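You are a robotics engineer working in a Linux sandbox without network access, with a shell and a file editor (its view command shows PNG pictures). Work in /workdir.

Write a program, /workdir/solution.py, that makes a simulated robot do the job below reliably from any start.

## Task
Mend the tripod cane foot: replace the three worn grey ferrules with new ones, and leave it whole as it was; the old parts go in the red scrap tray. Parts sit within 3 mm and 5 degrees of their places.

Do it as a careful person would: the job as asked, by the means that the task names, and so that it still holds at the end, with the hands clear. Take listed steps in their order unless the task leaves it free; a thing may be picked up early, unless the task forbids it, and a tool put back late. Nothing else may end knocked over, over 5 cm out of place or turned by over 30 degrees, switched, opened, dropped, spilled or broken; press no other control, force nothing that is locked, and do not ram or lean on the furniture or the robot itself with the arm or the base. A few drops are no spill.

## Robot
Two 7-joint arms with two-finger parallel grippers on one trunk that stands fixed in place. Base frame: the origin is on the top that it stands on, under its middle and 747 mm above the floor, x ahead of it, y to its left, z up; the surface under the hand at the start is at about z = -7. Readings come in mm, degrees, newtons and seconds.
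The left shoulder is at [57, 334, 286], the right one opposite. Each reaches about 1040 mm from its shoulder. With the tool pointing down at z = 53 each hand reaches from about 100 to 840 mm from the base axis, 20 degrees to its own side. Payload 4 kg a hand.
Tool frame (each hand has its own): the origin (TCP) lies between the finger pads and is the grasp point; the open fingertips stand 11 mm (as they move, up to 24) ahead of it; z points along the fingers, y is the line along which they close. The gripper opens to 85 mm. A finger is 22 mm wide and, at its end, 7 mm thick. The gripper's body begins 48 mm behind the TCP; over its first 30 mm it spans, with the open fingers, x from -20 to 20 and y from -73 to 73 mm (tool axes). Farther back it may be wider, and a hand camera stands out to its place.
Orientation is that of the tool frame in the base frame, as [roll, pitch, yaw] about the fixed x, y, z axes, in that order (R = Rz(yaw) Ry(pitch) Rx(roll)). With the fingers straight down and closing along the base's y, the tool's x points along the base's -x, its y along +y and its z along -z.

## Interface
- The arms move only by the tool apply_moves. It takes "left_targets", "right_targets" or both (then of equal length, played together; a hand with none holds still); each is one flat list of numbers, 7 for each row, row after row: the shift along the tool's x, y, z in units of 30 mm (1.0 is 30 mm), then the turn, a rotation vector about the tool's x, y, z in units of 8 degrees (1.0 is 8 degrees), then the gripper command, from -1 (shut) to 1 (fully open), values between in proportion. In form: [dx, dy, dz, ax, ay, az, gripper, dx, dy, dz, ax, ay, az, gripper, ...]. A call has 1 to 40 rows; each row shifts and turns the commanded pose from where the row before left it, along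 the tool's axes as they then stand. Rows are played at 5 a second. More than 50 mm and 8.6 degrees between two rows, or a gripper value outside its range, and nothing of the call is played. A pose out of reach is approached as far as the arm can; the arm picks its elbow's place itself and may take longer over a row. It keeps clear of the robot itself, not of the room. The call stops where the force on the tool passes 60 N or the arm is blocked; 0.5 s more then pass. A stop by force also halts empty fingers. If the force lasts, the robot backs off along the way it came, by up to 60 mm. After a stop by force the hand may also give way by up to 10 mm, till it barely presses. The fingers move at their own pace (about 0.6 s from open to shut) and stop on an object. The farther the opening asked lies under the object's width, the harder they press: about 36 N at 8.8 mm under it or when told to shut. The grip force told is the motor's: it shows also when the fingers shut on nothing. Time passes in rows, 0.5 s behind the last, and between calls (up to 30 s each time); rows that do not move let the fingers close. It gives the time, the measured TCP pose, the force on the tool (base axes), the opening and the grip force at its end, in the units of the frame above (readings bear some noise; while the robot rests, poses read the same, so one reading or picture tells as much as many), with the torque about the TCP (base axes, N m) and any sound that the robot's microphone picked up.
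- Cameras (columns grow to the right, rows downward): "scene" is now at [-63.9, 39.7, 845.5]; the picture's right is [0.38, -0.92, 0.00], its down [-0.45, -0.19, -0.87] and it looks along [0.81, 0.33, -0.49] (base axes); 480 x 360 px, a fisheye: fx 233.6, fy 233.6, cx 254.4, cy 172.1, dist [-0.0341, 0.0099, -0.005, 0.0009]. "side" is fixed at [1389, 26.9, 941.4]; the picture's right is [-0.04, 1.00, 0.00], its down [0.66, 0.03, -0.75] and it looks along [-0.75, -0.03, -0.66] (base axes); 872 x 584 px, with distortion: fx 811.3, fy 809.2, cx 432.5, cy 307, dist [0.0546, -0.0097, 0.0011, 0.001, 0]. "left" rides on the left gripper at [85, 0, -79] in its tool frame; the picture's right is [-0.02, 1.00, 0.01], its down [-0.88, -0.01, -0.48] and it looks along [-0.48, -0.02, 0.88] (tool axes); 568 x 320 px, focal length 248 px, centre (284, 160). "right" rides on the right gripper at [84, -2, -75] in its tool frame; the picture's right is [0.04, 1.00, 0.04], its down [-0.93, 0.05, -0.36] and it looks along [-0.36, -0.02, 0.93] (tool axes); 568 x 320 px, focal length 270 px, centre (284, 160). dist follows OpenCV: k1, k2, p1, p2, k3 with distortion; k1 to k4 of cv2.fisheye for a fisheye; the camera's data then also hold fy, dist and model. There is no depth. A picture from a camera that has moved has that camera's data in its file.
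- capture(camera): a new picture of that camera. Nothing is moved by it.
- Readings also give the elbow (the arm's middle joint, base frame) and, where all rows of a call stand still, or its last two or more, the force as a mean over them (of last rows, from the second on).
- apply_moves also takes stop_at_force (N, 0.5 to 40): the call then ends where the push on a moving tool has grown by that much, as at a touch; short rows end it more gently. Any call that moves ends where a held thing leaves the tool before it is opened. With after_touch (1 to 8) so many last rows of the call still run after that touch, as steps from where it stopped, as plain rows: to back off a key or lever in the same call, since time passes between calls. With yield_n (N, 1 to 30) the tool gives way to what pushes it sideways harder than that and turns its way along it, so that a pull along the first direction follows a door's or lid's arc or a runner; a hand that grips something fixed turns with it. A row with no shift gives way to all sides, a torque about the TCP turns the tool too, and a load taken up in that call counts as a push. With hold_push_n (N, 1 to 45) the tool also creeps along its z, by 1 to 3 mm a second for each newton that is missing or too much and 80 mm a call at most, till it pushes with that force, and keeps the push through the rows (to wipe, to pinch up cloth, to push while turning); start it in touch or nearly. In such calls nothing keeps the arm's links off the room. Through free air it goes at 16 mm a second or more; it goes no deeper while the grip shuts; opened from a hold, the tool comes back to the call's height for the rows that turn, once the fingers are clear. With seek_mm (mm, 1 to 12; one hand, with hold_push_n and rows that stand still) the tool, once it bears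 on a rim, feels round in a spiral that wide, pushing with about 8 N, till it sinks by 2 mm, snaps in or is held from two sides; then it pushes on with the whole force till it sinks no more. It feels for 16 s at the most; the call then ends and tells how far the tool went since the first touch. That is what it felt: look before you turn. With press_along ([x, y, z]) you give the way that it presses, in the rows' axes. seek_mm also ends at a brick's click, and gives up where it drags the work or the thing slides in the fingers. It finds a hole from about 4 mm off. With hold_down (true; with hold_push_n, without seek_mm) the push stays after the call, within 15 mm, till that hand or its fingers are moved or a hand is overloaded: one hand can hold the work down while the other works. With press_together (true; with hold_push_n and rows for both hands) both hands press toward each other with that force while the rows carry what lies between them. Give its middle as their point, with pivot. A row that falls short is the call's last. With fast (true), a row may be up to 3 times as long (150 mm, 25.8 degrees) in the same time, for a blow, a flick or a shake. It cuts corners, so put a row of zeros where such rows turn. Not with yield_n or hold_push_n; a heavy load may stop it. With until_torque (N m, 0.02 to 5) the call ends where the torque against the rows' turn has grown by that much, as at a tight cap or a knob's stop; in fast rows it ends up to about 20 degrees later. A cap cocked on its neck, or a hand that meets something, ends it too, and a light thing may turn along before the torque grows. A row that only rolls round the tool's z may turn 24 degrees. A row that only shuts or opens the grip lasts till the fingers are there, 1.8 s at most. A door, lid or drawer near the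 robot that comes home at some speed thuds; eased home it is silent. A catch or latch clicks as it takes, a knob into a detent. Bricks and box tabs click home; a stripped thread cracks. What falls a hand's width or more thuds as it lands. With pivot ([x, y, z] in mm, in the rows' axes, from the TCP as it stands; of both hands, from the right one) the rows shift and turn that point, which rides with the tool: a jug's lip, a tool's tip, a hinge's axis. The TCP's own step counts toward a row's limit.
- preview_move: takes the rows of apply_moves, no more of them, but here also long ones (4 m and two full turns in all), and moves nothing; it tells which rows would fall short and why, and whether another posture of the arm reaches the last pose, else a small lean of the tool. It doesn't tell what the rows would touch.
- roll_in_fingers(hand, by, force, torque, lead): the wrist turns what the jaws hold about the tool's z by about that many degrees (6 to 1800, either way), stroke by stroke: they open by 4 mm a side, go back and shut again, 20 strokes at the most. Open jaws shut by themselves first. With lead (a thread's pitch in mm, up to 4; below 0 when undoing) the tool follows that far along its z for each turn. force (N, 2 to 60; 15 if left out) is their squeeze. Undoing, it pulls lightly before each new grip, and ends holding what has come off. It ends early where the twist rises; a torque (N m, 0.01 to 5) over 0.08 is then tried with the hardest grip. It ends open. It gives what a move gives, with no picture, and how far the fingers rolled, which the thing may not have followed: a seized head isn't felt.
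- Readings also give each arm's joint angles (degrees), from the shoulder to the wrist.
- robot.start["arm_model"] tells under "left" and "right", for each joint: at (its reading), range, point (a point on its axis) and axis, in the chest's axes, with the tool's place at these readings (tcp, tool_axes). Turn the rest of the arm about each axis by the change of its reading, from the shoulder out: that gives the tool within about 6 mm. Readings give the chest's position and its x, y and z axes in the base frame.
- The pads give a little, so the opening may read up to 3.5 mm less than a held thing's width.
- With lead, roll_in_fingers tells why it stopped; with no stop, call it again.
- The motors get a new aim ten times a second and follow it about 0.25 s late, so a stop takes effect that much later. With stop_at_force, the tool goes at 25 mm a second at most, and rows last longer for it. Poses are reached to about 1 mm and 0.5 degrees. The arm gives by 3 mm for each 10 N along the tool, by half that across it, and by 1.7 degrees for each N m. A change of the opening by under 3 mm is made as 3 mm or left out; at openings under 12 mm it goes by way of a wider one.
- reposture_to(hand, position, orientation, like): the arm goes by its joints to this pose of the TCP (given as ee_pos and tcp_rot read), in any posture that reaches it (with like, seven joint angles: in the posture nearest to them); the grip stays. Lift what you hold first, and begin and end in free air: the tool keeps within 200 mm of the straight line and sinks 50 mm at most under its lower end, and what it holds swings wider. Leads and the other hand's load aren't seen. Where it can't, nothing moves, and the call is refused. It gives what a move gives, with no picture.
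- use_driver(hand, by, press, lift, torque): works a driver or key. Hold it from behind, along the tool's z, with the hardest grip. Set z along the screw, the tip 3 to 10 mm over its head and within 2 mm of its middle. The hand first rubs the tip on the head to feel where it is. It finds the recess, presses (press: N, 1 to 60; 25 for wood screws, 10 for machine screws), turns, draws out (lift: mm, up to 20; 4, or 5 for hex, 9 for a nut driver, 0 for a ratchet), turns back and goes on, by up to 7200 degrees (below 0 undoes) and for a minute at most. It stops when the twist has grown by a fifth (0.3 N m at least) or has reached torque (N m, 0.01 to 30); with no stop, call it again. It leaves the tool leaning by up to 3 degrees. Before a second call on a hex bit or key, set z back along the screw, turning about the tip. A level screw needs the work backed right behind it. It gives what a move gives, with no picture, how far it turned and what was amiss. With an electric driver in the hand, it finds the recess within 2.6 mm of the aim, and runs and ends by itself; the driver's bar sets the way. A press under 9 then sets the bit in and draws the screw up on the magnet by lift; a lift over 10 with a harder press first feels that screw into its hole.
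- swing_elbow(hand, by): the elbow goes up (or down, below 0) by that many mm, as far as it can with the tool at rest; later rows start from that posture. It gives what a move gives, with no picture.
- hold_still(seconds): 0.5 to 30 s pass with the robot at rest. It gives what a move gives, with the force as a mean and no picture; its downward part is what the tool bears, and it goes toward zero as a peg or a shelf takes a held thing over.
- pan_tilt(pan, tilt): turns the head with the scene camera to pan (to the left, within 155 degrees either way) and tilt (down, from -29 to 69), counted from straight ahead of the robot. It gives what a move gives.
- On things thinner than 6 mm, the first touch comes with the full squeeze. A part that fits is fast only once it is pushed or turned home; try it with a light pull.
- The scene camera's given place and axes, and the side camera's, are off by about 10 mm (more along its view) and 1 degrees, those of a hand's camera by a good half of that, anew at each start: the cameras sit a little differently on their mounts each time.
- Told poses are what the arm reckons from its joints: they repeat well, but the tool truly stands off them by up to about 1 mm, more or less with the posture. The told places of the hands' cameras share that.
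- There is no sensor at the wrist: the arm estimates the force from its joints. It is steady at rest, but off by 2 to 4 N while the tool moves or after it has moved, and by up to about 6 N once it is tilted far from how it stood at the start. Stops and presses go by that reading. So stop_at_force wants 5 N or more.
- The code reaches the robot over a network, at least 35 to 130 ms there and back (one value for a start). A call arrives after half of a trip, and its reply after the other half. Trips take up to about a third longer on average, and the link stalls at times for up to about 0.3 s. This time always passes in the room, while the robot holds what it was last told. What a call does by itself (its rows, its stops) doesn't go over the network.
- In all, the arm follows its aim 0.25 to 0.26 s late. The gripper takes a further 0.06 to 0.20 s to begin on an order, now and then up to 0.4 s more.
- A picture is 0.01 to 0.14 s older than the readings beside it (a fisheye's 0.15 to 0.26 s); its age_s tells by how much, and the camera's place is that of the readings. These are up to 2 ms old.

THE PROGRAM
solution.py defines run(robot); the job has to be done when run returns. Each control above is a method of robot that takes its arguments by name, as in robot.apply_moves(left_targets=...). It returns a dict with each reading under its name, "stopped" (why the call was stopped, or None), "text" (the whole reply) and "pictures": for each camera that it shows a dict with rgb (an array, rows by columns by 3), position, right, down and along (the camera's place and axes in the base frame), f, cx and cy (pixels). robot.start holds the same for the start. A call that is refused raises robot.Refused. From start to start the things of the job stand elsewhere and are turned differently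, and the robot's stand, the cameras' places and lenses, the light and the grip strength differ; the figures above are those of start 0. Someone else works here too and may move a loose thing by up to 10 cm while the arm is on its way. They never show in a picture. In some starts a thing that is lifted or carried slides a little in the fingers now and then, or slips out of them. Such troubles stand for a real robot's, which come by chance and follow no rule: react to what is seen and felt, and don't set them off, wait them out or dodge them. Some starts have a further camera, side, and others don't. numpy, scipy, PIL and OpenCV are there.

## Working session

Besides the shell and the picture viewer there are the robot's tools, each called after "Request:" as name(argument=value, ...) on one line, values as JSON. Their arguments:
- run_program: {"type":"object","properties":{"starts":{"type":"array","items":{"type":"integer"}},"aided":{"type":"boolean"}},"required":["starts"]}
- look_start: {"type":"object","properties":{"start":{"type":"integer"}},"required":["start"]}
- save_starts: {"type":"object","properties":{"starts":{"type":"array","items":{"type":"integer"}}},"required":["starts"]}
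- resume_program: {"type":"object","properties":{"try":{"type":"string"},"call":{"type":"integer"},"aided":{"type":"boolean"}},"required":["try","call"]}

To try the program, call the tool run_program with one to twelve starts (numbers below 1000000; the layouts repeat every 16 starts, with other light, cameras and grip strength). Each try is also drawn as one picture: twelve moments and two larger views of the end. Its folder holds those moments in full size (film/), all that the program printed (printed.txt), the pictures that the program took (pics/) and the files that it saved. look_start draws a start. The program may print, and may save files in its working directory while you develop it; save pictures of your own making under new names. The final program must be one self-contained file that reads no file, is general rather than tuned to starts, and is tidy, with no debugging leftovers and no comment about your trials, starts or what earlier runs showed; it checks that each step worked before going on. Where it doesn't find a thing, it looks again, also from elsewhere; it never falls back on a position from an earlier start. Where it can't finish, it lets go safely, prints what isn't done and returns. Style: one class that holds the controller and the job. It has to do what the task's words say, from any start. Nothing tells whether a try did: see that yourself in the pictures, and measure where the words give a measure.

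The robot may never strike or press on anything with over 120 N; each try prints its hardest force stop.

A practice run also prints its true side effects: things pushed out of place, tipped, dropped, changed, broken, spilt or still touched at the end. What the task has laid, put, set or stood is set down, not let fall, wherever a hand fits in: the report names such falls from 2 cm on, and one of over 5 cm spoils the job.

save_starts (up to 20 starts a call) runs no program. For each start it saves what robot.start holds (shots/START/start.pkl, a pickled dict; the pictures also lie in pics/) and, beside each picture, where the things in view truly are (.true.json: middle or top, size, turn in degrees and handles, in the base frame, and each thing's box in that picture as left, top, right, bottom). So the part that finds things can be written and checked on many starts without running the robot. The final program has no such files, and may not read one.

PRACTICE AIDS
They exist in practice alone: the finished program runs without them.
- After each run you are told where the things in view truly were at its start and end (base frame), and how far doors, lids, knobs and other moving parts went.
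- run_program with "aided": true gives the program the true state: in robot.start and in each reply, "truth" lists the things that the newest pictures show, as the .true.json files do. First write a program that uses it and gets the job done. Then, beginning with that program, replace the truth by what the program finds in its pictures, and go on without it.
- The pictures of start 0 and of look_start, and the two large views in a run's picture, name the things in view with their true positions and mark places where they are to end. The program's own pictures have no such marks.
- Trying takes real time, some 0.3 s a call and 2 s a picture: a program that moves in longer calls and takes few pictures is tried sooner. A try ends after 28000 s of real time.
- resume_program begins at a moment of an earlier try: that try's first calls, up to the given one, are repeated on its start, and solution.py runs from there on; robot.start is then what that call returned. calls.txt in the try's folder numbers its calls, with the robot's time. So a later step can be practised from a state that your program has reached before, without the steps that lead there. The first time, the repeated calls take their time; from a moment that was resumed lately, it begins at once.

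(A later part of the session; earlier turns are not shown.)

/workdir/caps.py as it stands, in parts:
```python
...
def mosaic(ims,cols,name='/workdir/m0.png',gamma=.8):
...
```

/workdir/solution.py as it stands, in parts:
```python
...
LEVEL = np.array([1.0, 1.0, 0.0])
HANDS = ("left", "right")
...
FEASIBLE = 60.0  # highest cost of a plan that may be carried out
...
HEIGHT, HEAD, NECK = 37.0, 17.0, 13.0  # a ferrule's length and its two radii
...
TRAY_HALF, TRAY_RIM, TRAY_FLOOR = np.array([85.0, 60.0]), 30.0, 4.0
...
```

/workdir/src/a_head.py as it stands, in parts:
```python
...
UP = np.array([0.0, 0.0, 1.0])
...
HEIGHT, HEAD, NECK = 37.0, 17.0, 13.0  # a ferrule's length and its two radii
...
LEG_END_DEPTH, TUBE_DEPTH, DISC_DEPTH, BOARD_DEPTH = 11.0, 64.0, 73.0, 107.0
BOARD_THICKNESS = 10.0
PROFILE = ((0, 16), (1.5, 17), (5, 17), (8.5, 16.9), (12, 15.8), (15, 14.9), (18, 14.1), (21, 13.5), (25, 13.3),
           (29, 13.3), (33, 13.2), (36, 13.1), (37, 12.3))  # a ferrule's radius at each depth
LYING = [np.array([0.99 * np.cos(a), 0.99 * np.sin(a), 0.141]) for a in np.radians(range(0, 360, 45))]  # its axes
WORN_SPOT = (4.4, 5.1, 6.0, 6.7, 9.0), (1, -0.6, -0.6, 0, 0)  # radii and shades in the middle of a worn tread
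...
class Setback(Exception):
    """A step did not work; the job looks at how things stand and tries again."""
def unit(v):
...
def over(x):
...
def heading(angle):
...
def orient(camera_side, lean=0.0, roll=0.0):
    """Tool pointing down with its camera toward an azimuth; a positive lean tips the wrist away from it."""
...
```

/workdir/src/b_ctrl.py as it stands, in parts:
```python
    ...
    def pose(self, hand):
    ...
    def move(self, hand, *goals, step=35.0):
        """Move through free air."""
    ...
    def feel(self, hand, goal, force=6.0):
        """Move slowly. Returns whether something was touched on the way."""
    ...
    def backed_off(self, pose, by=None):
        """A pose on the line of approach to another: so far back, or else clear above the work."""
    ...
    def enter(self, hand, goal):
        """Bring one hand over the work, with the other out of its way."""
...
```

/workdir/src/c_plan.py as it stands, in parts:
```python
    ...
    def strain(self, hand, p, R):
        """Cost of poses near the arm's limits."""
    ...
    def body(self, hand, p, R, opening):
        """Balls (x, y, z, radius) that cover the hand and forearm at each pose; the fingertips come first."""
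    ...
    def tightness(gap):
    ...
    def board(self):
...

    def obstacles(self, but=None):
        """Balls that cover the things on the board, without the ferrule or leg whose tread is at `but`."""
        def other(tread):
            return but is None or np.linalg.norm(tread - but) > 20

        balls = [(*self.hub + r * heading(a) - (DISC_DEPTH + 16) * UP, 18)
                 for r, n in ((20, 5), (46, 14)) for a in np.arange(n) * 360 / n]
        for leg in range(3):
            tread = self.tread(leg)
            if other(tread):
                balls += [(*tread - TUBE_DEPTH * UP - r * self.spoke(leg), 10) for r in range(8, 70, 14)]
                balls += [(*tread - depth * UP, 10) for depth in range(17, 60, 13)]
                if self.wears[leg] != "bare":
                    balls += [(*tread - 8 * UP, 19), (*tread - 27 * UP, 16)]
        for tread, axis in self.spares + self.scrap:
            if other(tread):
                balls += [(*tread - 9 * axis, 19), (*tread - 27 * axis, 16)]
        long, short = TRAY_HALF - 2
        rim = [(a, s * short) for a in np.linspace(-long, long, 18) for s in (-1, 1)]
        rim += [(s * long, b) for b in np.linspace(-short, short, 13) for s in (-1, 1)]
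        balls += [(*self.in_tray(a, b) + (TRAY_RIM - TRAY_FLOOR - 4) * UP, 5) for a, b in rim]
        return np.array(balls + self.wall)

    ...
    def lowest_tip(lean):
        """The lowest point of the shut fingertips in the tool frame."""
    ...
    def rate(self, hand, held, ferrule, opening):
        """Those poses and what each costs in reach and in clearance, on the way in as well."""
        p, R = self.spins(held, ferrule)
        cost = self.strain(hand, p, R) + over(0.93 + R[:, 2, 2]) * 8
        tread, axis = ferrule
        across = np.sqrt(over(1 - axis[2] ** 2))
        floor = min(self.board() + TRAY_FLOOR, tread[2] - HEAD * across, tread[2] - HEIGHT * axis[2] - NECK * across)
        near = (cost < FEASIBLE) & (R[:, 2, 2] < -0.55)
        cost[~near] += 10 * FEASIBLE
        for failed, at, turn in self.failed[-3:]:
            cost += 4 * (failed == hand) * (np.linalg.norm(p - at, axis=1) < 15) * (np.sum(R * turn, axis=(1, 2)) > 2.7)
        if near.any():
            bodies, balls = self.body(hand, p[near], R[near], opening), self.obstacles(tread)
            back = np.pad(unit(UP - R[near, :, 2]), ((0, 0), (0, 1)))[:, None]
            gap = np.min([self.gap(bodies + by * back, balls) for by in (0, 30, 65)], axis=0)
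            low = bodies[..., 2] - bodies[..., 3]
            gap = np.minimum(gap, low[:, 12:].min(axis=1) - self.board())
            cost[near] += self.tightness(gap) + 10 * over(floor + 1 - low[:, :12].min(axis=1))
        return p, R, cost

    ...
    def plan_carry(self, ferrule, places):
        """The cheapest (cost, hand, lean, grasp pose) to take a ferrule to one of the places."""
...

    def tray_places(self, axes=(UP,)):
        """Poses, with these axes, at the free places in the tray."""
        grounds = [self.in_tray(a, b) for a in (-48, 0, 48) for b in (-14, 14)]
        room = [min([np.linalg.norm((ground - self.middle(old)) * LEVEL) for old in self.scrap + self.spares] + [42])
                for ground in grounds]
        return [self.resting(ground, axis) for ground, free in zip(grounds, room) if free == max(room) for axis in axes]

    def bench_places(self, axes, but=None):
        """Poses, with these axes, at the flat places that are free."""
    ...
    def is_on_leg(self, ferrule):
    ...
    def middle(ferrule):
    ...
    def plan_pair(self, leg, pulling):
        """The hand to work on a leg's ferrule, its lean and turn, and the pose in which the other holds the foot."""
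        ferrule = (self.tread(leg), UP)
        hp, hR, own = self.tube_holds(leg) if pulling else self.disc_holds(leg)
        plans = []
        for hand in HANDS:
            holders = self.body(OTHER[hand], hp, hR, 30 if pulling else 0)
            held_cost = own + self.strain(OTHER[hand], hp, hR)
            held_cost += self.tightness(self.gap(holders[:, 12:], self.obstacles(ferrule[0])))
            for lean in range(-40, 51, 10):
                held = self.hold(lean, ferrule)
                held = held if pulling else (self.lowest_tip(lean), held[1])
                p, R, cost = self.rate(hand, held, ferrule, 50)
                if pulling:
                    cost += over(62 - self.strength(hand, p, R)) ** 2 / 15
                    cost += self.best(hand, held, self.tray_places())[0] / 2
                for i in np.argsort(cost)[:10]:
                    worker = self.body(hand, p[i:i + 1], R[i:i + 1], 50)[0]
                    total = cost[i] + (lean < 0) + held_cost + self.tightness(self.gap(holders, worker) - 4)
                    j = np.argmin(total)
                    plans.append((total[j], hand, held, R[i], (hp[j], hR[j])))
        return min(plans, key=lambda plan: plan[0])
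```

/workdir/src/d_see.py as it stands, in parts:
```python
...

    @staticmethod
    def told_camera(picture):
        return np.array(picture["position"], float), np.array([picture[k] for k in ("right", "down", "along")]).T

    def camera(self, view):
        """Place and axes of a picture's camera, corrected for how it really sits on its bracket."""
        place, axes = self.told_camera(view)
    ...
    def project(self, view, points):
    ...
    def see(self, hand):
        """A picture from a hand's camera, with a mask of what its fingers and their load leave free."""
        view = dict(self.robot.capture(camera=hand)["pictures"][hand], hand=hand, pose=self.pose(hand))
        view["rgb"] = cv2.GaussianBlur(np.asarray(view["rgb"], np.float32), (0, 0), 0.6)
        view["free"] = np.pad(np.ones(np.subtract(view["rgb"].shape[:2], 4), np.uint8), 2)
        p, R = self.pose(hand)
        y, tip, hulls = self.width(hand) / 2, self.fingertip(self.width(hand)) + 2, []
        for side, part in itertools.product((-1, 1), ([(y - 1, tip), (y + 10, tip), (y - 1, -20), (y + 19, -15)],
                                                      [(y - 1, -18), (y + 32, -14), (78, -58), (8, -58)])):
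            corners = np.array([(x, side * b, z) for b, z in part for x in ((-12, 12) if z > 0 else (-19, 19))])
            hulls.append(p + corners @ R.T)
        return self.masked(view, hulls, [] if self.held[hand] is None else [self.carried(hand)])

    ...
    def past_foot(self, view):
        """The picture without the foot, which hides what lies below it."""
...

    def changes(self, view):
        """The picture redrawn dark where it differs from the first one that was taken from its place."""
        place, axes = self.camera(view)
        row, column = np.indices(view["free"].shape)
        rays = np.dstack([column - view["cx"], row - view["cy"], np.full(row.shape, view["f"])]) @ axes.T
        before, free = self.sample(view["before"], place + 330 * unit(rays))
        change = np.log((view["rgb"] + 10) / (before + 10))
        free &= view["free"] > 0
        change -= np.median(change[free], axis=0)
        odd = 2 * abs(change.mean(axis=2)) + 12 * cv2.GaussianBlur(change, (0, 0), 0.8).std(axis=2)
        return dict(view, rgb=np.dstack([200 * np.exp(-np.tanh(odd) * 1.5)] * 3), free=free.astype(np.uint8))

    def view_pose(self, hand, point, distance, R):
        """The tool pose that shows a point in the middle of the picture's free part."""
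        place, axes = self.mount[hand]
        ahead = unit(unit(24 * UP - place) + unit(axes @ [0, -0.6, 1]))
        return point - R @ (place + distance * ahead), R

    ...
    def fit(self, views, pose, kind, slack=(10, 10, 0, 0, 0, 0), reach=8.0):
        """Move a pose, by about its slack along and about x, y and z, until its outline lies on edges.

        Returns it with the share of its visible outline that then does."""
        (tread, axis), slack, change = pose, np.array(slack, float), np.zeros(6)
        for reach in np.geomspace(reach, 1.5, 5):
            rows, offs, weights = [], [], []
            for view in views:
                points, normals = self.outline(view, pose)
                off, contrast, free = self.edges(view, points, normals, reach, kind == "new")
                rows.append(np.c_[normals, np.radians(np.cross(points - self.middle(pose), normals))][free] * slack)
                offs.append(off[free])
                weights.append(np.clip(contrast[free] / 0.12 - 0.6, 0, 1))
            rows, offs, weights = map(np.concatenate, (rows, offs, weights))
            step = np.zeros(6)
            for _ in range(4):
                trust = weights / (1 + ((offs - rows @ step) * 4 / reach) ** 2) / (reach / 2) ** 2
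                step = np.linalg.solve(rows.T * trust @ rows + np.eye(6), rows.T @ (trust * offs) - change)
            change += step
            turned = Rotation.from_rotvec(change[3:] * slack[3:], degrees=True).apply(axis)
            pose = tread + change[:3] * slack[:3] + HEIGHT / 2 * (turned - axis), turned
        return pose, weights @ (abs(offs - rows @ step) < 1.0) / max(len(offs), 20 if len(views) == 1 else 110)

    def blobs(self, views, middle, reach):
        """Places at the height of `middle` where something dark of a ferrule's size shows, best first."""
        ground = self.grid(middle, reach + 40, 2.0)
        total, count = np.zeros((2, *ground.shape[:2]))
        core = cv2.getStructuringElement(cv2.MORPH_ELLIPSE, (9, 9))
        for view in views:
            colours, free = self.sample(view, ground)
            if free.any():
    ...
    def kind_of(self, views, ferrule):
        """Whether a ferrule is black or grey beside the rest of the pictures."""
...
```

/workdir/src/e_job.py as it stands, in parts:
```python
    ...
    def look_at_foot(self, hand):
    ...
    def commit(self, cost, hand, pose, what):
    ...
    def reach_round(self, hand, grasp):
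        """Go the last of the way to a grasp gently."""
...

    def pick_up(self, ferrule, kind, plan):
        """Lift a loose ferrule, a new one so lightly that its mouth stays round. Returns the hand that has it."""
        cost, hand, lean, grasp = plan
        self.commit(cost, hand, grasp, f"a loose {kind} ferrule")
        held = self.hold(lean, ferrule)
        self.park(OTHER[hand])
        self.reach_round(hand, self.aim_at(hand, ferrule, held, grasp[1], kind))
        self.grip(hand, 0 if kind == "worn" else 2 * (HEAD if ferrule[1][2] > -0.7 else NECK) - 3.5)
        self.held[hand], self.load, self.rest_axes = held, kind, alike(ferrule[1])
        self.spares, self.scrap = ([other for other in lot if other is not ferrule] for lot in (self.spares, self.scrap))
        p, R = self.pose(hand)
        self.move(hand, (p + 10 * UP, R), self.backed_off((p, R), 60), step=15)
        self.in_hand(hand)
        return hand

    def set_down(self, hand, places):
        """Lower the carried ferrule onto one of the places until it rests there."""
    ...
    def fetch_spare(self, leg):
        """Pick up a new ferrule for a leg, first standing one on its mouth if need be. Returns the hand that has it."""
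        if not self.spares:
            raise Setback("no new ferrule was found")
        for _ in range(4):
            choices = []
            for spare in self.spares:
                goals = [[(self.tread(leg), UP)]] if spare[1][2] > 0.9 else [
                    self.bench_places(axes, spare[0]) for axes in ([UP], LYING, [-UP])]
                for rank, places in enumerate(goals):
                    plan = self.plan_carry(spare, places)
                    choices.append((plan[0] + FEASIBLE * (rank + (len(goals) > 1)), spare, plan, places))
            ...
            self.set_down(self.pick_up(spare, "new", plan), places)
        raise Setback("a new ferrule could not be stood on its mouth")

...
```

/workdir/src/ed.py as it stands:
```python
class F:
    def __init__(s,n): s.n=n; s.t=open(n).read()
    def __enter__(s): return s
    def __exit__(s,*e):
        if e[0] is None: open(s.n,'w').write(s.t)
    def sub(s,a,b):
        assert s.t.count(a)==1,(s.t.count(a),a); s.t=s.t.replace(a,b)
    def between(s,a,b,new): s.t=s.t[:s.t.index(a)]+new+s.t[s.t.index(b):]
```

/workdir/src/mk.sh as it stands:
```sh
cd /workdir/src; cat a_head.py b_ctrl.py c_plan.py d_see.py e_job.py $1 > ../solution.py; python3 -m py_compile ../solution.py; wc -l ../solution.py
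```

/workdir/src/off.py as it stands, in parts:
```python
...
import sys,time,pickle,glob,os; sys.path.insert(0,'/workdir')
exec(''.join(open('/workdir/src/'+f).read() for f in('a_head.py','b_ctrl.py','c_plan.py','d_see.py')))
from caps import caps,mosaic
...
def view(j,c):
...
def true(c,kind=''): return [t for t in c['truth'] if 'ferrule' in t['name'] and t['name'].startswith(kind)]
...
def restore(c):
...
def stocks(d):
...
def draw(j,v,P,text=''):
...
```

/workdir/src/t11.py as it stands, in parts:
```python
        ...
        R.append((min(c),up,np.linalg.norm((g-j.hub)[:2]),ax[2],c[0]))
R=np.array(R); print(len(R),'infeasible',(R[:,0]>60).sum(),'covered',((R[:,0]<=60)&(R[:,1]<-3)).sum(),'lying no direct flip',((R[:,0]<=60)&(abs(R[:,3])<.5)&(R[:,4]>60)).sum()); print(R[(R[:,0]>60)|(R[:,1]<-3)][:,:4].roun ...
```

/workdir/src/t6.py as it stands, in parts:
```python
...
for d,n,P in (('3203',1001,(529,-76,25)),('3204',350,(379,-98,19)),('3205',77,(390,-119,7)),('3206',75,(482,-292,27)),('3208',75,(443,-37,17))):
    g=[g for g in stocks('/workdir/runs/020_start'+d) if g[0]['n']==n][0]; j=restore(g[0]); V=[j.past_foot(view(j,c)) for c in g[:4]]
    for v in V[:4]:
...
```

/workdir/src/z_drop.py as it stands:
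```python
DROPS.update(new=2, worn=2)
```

```bash
cd /workdir/src; cat > t9.py <<'EOF'
import off
from off import *
import inspect,textwrap
src=open('d_see.py').read(); src=textwrap.dedent(src[src.index('    def changes'):src.index('    def view_pose')])
old="2 * abs(change.mean(axis=2)) + 12 * cv2.GaussianBlur(change, (0, 0), 0.8).std(axis=2)"
L="change.mean(axis=2)"; S="cv2.GaussianBlur(change, (0, 0), 0.8).std(axis=2)"
for d,a,b,m in (('3203',260,360,(529,-76)),('3204',244,350,(379,-98)),('3212',94,201,None),('3201',83,186,None)):
    G={g[0]['n']:g for g in stocks('/workdir/runs/020_start'+d)}
    if m is None: m=[t['centre'][:2] for t in true(G[b][2],'worn') if t['tilt']>5 and all(np.linalg.norm(np.subtract(t['centre'],u['centre']))>8 for u in true(G[a][2]))][0]
    j=restore(G[b][0]); A=[view(j,c) for c in G[a][:4]]; V=[j.past_foot(dict(view(j,c),before=x)) for c,x in zip(G[b][:4],A)]; o=[]
    for e in (old,f"abs({L})+12*{S}",f"abs({L})+6*{S}",f"np.minimum(2*abs({L}),0.5)+6*{S}",f"np.minimum(2*abs({L}),0.4)+4*{S}",f"np.maximum(np.minimum(2*abs({L}),0.5),12*{S})"):
        ns=dict(vars(off)); exec(src.replace(old,e),ns); C=[ns['changes'](j,v) for v in V]
        B=np.array(j.blobs(C,j.hub+(HEAD-BOARD_DEPTH)*UP,480)); dist=np.linalg.norm(B[:,:2]-m,axis=1); o.append('#%d/%d d%.0f'%(np.argmin(dist),len(B),dist.min()))
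    print(d,m,*o,sep=' | ')
    if d=='3203':
        print(j.wears,j.hub)
        for x in (0,):
            F=sorted([j.fit(V,(np.r_[m,25]+18.5*a,a),'worn',(10,10,6,0,0,25),10) for a in LYING],key=lambda f:-f[1])[:3]; print([(j.middle(P).round(),P[1],round(s,2),j.kind_of(V,P)) for P,s in F])
        mosaic([draw(j,v,F[0][0]) for v in V]+[draw(j,v,F[0][0]) for v in C],4)
EOF
python3 t9.py
```

```text
3203 | (529, -76) | #1/3 d20 | #1/2 d7 | #1/2 d19 | #1/3 d24 | #1/2 d24 | #1/2 d7
['new', 'new', 'bare'] [556.41  19.21 116.49]
[(array([529., -75.,  28.]), array([0.51, 0.85, 0.14]), np.float32(0.71), 'worn'), (array([530., -76.,  23.]), array([0.38, 0.91, 0.14]), np.float32(0.53), 'worn'), (array([528., -76.,  26.]), array([-0.75, -0.65,  0.14]), np.float32(0.46), 'worn')]
3204 | (379, -98) | #1/3 d2 | #1/2 d2 | #1/2 d2 | #2/3 d3 | #3/4 d5 | #0/2 d2
3212 | [586.0, -101.0] | #1/4 d5 | #1/3 d4 | #1/3 d5 | #0/3 d4 | #0/2 d4 | #0/3 d3
3201 | [421.0, -206.0] | #1/3 d9 | #1/3 d9 | #1/2 d4 | #0/2 d4 | #0/2 d4 | #0/4 d4
```

View /workdir/m0.png

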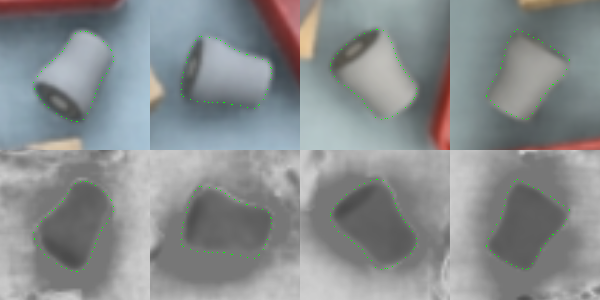

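```bash
cd /workdir/src; python3 - <<'EOF'
from ed import F
with F('d_see.py') as f:
    f.sub("odd = 2 * abs(change.mean(axis=2)) + 12 * cv2.GaussianBlur(change, (0, 0), 0.8).std(axis=2)",
          "shade = np.minimum(2 * abs(change.mean(axis=2)), 0.45)  # counts less than hue, since shadows change it too\n        odd = np.maximum(shade, 12 * cv2.GaussianBlur(change, (0, 0), 0.8).std(axis=2))")
with F('c_plan.py') as f:
    f.sub('''                    balls += [(*tread - 8 * UP, 19), (*tread - 27 * UP, 16)]
        for tread, axis in self.spares + self.scrap:
            if other(tread):
                balls += [(*tread - 9 * axis, 19), (*tread - 27 * axis, 16)]
''','''                    balls += self.cover((tread, UP))
        balls += [ball for ferrule in self.spares + self.scrap if other(ferrule[0]) for ball in self.cover(ferrule)]
''')
    f.sub('''    def obstacles(self, but=None):''','''    @staticmethod
    def cover(ferrule):
        tread, axis = ferrule
        return [(*tread - 9 * axis, HEAD + 2), (*tread - 27 * axis, NECK + 3)]

    def obstacles(self, but=None):''')
    f.sub('''        tread, axis = ferrule
        across = np.sqrt(over(1 - axis[2] ** 2))
        floor = min(self.board() + TRAY_FLOOR, tread[2] - HEAD * across, tread[2] - HEIGHT * axis[2] - NECK * across)
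''','')
    f.sub("self.obstacles(tread)\n","self.obstacles(ferrule[0])\n")
    f.sub('''            cost[near] += self.tightness(gap) + 10 * over(floor + 1 - low[:, :12].min(axis=1))
''','''            headroom = np.min([self.gap(self.cover(ferrule) + by * back, balls) for by in (15, 30, 65)], axis=0)
            sunk = self.floor(ferrule) + 1 - low[:, :12].min(axis=1)
            cost[near] += self.tightness(gap) + 10 * over(sunk) + 15 * over(-5 - headroom)
''')
    f.sub('''    def tray_places(self''','''    def plan_shove(self, ferrule):
        """The cheapest (cost, hand, first pose, stroke) for shut fingertips to push a ferrule into the open."""
        balls, lengths = self.obstacles(ferrule[0]), np.arange(0, 61, 12)
        turns = [(orient(side, lean), lean) for side in range(0, 360, 20) for lean in (-50, -30, -10, 10, 30, 50)]
        R, tips = np.array([R for R, _ in turns]), np.array([R @ self.lowest_tip(lean) for R, lean in turns])
        spot = self.middle(ferrule) * LEVEL + (max(self.floor(ferrule), self.board()) + 6) * UP
        plans = []
        for hand, way in itertools.product(HANDS, heading(range(0, 360, 20))):
            p = spot - 38 * way - tips * UP - 24 * R[:, :, 2] * LEVEL
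            bodies, back = self.body(hand, p, R, 0), np.pad(unit(UP - R[:, :, 2]), ((0, 0), (0, 1)))[:, None]
            gap, jam = np.min([self.gap(bodies + by * back, balls) for by in (30, 65)], axis=0), 0
            for length in lengths:
                gap = np.minimum(gap, self.gap(bodies + np.r_[length * way, 0], balls))
                column = [self.cover((ferrule[0] + over(length - 14) * way + z * UP, ferrule[1])) for z in (0, 30, 65)]
                room = self.gap(np.array(column), balls)
                if length > 20:
                    jam = max(jam, -6 - room[0])
                    cost = self.strain(hand, p, R) + self.tightness(gap) + 10 * jam + over(30 - room.min())
                    i = np.argmin(cost)
                    plans.append((cost[i] + length / 20, hand, (p[i], R[i]), length * way))
        return min(plans, key=lambda plan: plan[0])

    def tray_places(self''')
    f.sub('''    @staticmethod
    def resting(''','''    def floor(self, ferrule):
        """The height of what a loose ferrule rests on."""
        return min(self.board() + TRAY_FLOOR, ferrule[0][2] - self.resting(0 * UP, ferrule[1])[0][2])

    @staticmethod
    def resting(''')
with F('e_job.py') as f:
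    f.sub('''        cost, hand, lean, grasp = plan
        self.commit(cost, hand, grasp, f"a loose {kind} ferrule")
''','''        cost, hand, lean, grasp = plan
        if cost > FEASIBLE:
            self.shove(ferrule, kind)
        self.commit(cost, hand, grasp, f"a {kind} ferrule where it lay")
''')
    f.sub('''    def pick_up(self''','''    def shove(self, ferrule, kind):
        """Push a ferrule out of a place where the fingers do not fit round it."""
        cost, hand, (p, R), stroke = self.plan_shove(ferrule)
        self.commit(cost, hand, (p, R), f"a {kind} ferrule even to push it")
        self.opening[hand] = 0
        self.enter(hand, self.backed_off((p, R), 45))
        self.reach_round(hand, (p, R))
        self.feel(hand, (p + stroke, R), 8)
        self.move(hand, (self.pose(hand)[0] - 8 * unit(stroke), R), step=8)

    def pick_up(self''')
    f.sub('''        p, R = self.pose(hand)
        self.move(hand, (p + 10 * UP, R), self.backed_off((p, R), 60), step=15)''','''        self.move(hand, self.backed_off(self.pose(hand), 60), step=15)''')
    f.between("        for _ in range(4):\n            choices = []","        raise Setback(\"a new ferrule could not be stood",'''        for _ in range(4):
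            choices = []
            for spare in self.spares:
                goals = [[(self.tread(leg), UP)]] + [self.bench_places(axes, spare[0]) for axes in ([UP], LYING)]
                for rank in (0, 1) if spare[1][2] > 0.9 else (1, 2):
                    plan = self.plan_carry(spare, goals[rank])
                    choices.append(((plan[0] > FEASIBLE, plan[0] + FEASIBLE * rank), spare, plan, goals[rank]))
                    if plan[0] <= FEASIBLE:
                        break
            _, spare, plan, places = min(choices, key=lambda choice: choice[0])
            if self.is_on_leg(places[0]):
                self.look_at_foot(plan[1])
                return self.pick_up(spare, "new", plan)
            self.set_down(self.pick_up(spare, "new", plan), places)
''')
with F('t11.py') as f:
    f.sub("        up=min(",'''        if min(c)>60:
            o=[]
            for _ in range(3):
                t0=time.time(); s=j.plan_shove(P); P=(P[0]+s[3]-14*unit(s[3]),P[1]); j.spares=sp+[P]; t1=time.time()-t0
                c2=min(j.plan_carry(P,j.bench_places(a,P[0]))[0] for a in ([UP],LYING)); o.append('shove %.0f len %.0f -> %.0f'%(s[0],np.linalg.norm(s[3]),c2))
                if c2<60 or s[0]>60: break
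            print('%.0f r%.0f'%(min(c),np.linalg.norm((g-j.hub)[:2])),*o,'%.0fs'%t1)
        up=min(''')
    f.t=f.t[:f.t.index("; print(R[(R")]+'\n'
EOF
(python3 t11.py 0 > /tmp/a0 &  python3 t11.py 1 > /tmp/a2; wait); cat /tmp/a0 /tmp/a2
```

```text
164 r82 shove 44 len 24 -> 170 shove 51 len 24 -> 312 shove 55 len 24 -> 363 1s
222 r93 shove 42 len 60 -> 111 shove 22 len 60 -> 1 1s
130 r123 shove 3 len 60 -> 3 1s
88 r89 shove 31 len 24 -> 135 shove 37 len 24 -> 148 shove 32 len 48 -> 29 1s
100 r121 shove 42 len 36 -> 19 1s
74 r97 shove 59 len 24 -> 154 shove 58 len 24 -> 247 shove 67 len 24 -> 395 1s
343 r75 shove 60 len 24 -> 323 shove 54 len 24 -> 343 shove 60 len 24 -> 323 1s
69 r88 shove 69 len 24 -> 39 1s
82 r87 shove 19 len 60 -> 1 1s
189 r79 shove 52 len 24 -> 148 shove 56 len 24 -> 210 shove 60 len 24 -> 341 1s
272 r92 shove 57 len 36 -> 204 shove 59 len 24 -> 80 shove 60 len 24 -> 212 1s
114 r90 shove 32 len 24 -> 111 shove 35 len 24 -> 73 shove 26 len 60 -> 8 1s
116 r91 shove 54 len 24 -> 112 shove 60 len 24 -> 250 shove 58 len 24 -> 79 1s
144 r91 shove 59 len 24 -> 225 shove 64 len 24 -> 376 1s
84 infeasible 14 covered 5 lying no direct flip 19
356 r80 shove 53 len 24 -> 355 shove 56 len 24 -> 157 shove 50 len 24 -> 116 1s
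186 r83 shove 52 len 24 -> 322 shove 57 len 24 -> 410 shove 56 len 24 -> 355 1s
116 r85 shove 16 len 60 -> 1 1s
276 r89 shove 40 len 60 -> 1 1s
250 r94 shove 56 len 24 -> 311 shove 59 len 24 -> 256 shove 56 len 24 -> 141 1s
123 r89 shove 43 len 24 -> 138 shove 49 len 24 -> 179 shove 61 len 24 -> 296 1s
79 r112 shove 35 len 48 -> 91 shove 15 len 60 -> 6 1s
233 r103 shove 27 len 60 -> 9 1s
104 r91 shove 18 len 36 -> 21 1s
117 r101 shove 53 len 48 -> 123 shove 53 len 24 -> 204 shove 74 len 24 -> 128 1s
196 r107 shove 30 len 60 -> 7 1s
78 r86 shove 20 len 60 -> 8 1s
83 r112 shove 23 len 36 -> 81 shove 29 len 24 -> 87 shove 22 len 48 -> 19 1s
130 r83 shove 30 len 48 -> 27 1s
177 r134 shove 19 len 60 -> 1 1s
104 r112 shove 8 len 60 -> 3 1s
62 r130 shove 15 len 60 -> 2 1s
62 r107 shove 17 len 60 -> 7 1s
125 r90 shove 34 len 24 -> 167 shove 48 len 24 -> 160 shove 76 len 24 -> 209 1s
84 infeasible 19 covered 3 lying no direct flip 15
```

```bash
cd /workdir/src; python3 - <<'EOF'
from ed import F
with F('c_plan.py') as f:
    f.sub('''        balls = [(*self.hub + r * heading(a) - (DISC_DEPTH + 16) * UP, 18)
                 for r, n in ((20, 5), (46, 14)) for a in np.arange(n) * 360 / n]
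''','''        balls = [(*self.hub + r * heading(self.yaw + 45 + a) - (DISC_DEPTH + depth) * UP, size)
                 for r, n, depth, size in DISC_AND_BLOCK for a in np.arange(n) * 360 / n]
''')
    f.between("        for hand, way in itertools.product(HANDS, heading(range(0, 360, 20))):","    def tray_places(",'''        for hand, way, behind in itertools.product(HANDS, heading(range(0, 360, 20)), (28, 37)):
            p = spot - behind * way - tips * UP - 24 * R[:, :, 2] * LEVEL
            bodies, back = self.body(hand, p, R, 0), np.pad(unit(UP - R[:, :, 2]), ((0, 0), (0, 1)))[:, None]
            gap, jam = np.min([self.gap(bodies + by * back, self.obstacles()) for by in (0, 30, 65)], axis=0), 0
            for shift in range(-12, 61, 12):
                stroke = (behind - 24 + shift) * way
                gap = np.minimum(gap, self.gap(bodies + np.r_[stroke, 0], balls))
                room = self.gap(np.array([self.cover((ferrule[0] + shift * way + z * UP, ferrule[1])) for z in (0, 30, 65)]), balls)
                if shift > 0:
                    jam = max(jam, -7 - room[0])
                    cost = self.strain(hand, p, R) + self.tightness(gap + 3) + 10 * jam + 4 * over(16 - room.min())
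                    i = np.argmin(cost)
                    plans.append((cost[i] + shift / 20, hand, (p[i], R[i]), stroke))
        return min(plans, key=lambda plan: plan[0])

''')
    f.sub("balls, lengths = self.obstacles(ferrule[0]), np.arange(0, 61, 12)","balls = self.obstacles(ferrule[0])")
    f.sub("range(-12, 61, 12)","range(0, 61, 12)")
with F('a_head.py') as f:
    f.sub("BOARD_THICKNESS = 10.0\n","BOARD_THICKNESS = 10.0\n# Rings of balls that cover the foot's disc and the block under it: radius, count, depth below the disc, size.\nDISC_AND_BLOCK = (14, 4, 15, 17), (33, 12, 15, 17), (44, 24, 5, 7), (53, 4, 20, 12)\n")
EOF
(python3 t11.py 0 > /tmp/a0 &  python3 t11.py 1 > /tmp/a2; wait); cat /tmp/a0 /tmp/a2 | sed 's/shove/s/g' | paste - - 
cat > t9.py <<'EOF'
from off import *
ims=[]
for d in ('3208','3205'):
    g=stocks('/workdir/runs/020_start'+d)[0]; j=restore(g[0])
    for c in g[1:4:2]:
        v=view(j,c); P=j.hub-85*UP; px=j.project(v,P); s=2.4
        im=cv2.warpAffine(v['rgb'],np.array([[s,0,125-s*px[0]],[0,s,110-s*px[1]]]),(250,220)).astype('u1')
        for b in j.obstacles()[16:44]:
            q=(j.project(v,b[:3])-px)*s+[125,110]; cv2.circle(im,tuple(q.round().astype(int)),int(b[3]*s*v['f']/np.linalg.norm(b[:3]-v['position'])),(0,255,0),1)
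        ims.append(im)
mosaic(ims,4)
EOF
python3 t9.py
```

```text
67 r82 s 50 len 52 -> 1 2s	220 r93 s 16 len 52 -> 1 2s
210 r67 s 118 len 25 -> 143 2s	130 r123 s 3 len 49 -> 8 2s
177 r97 s 53 len 64 -> 3 2s	255 r75 s 65 len 64 -> 56 2s
69 r88 s 39 len 73 -> 18 2s	101 r79 s 61 len 64 -> 40 2s
145 r68 s 76 len 61 -> 4 2s	93 r117 s 8 len 49 -> 4 3s
189 r78 s 79 len 73 -> 2 3s	66 r64 s 92 len 64 -> 8 3s
116 r91 s 21 len 61 -> 2 3s	142 r81 s 83 len 25 -> 107 2s
84 infeasible 14 covered 4 lying no direct flip 19	346 r80 s 47 len 73 -> 2 2s
100 r83 s 58 len 73 -> 4 2s	274 r89 s 11 len 73 -> 1 2s
250 r94 s 37 len 61 -> 8 3s	156 r71 s 110 len 25 -> 156 2s
210 r72 s 96 len 64 -> 7 3s	92 r89 s 47 len 49 -> 14 2s
136 r72 s 60 len 61 -> 13 2s	79 r112 s 13 len 28 -> 43 3s
233 r103 s 7 len 73 -> 1 3s	196 r70 s 32 len 49 -> 125 s 19 len 25 -> 130 s 10 len 25 -> 80 3s
320 r80 s 45 len 73 -> 3 3s	100 r76 s 30 len 64 -> 10 2s
214 r107 s 34 len 73 -> 4 2s	77 r86 s 7 len 61 -> 6 2s
66 r75 s 49 len 73 -> 5 2s	265 r69 s 63 len 37 -> 138 2s
83 r112 s 6 len 37 -> 49 2s	124 r83 s 4 len 25 -> 108 s 6 len 25 -> 104 s 3 len 25 -> 84 2s
177 r134 s 6 len 49 -> 9 2s	84 infeasible 20 covered 3 lying no direct flip 16
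```

View /workdir/m0.png

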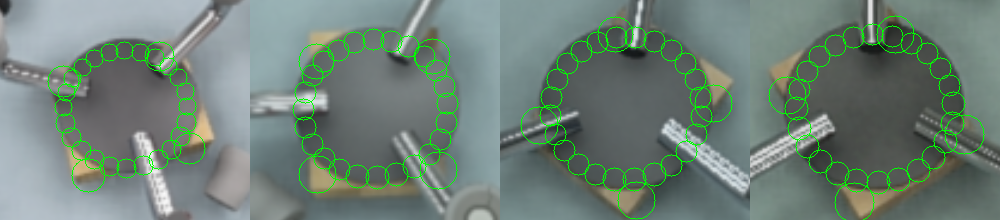

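```bash
cd /workdir/src; python3 - <<'EOF'
from ed import F
with F('a_head.py') as f: f.sub("(44, 24, 5, 7), (53, 4, 20, 12)","(45, 24, 4, 7), (55, 4, 16, 13)")
with F('c_plan.py') as f: f.sub("10 * jam + 4 * over(16 - room.min())","6 * jam + 2.5 * over(20 - room.min())")
EOF
cat t4.py; cd ..; echo "DROPS.update(new=2, worn=1)" > src/z_drop.py; sh src/mk.sh "z_dev.py z_drop.py"
```

```text
from t_plan import *
for s in range(16):
    j=mk(s); o=f'{s:2d}'
    for leg in range(3):
        for pulling in(1,0):
            c,h,held,R,(hp,hR)=j.plan_pair(leg,pulling); p=j.tread(leg)-R@held[0]
            if pulling:
                tc,_,pl=j.best(h,held,j.tray_places()); j.scrap.append(pl); o+=f' | pull {c:2.0f} {h[0]}{np.degrees(np.arcsin(held[1][0])):3.0f} F{j.strength(h,p,R):.0f} tray {tc:2.0f}'; j.wears[leg]='bare'
                P=[j.plan_carry(f,[(j.tread(leg),UP)]) for f in j.spares]; i=np.argmin([x[0] for x in P]); o+=f' pick {P[i][0]:2.0f} {P[i][1][0]}{P[i][2]:3d}'; j.spares.pop(i); j.wears[leg]='new'
            else: o+=f' press {c:2.0f}'
    print(o)
1293 ../solution.py
```

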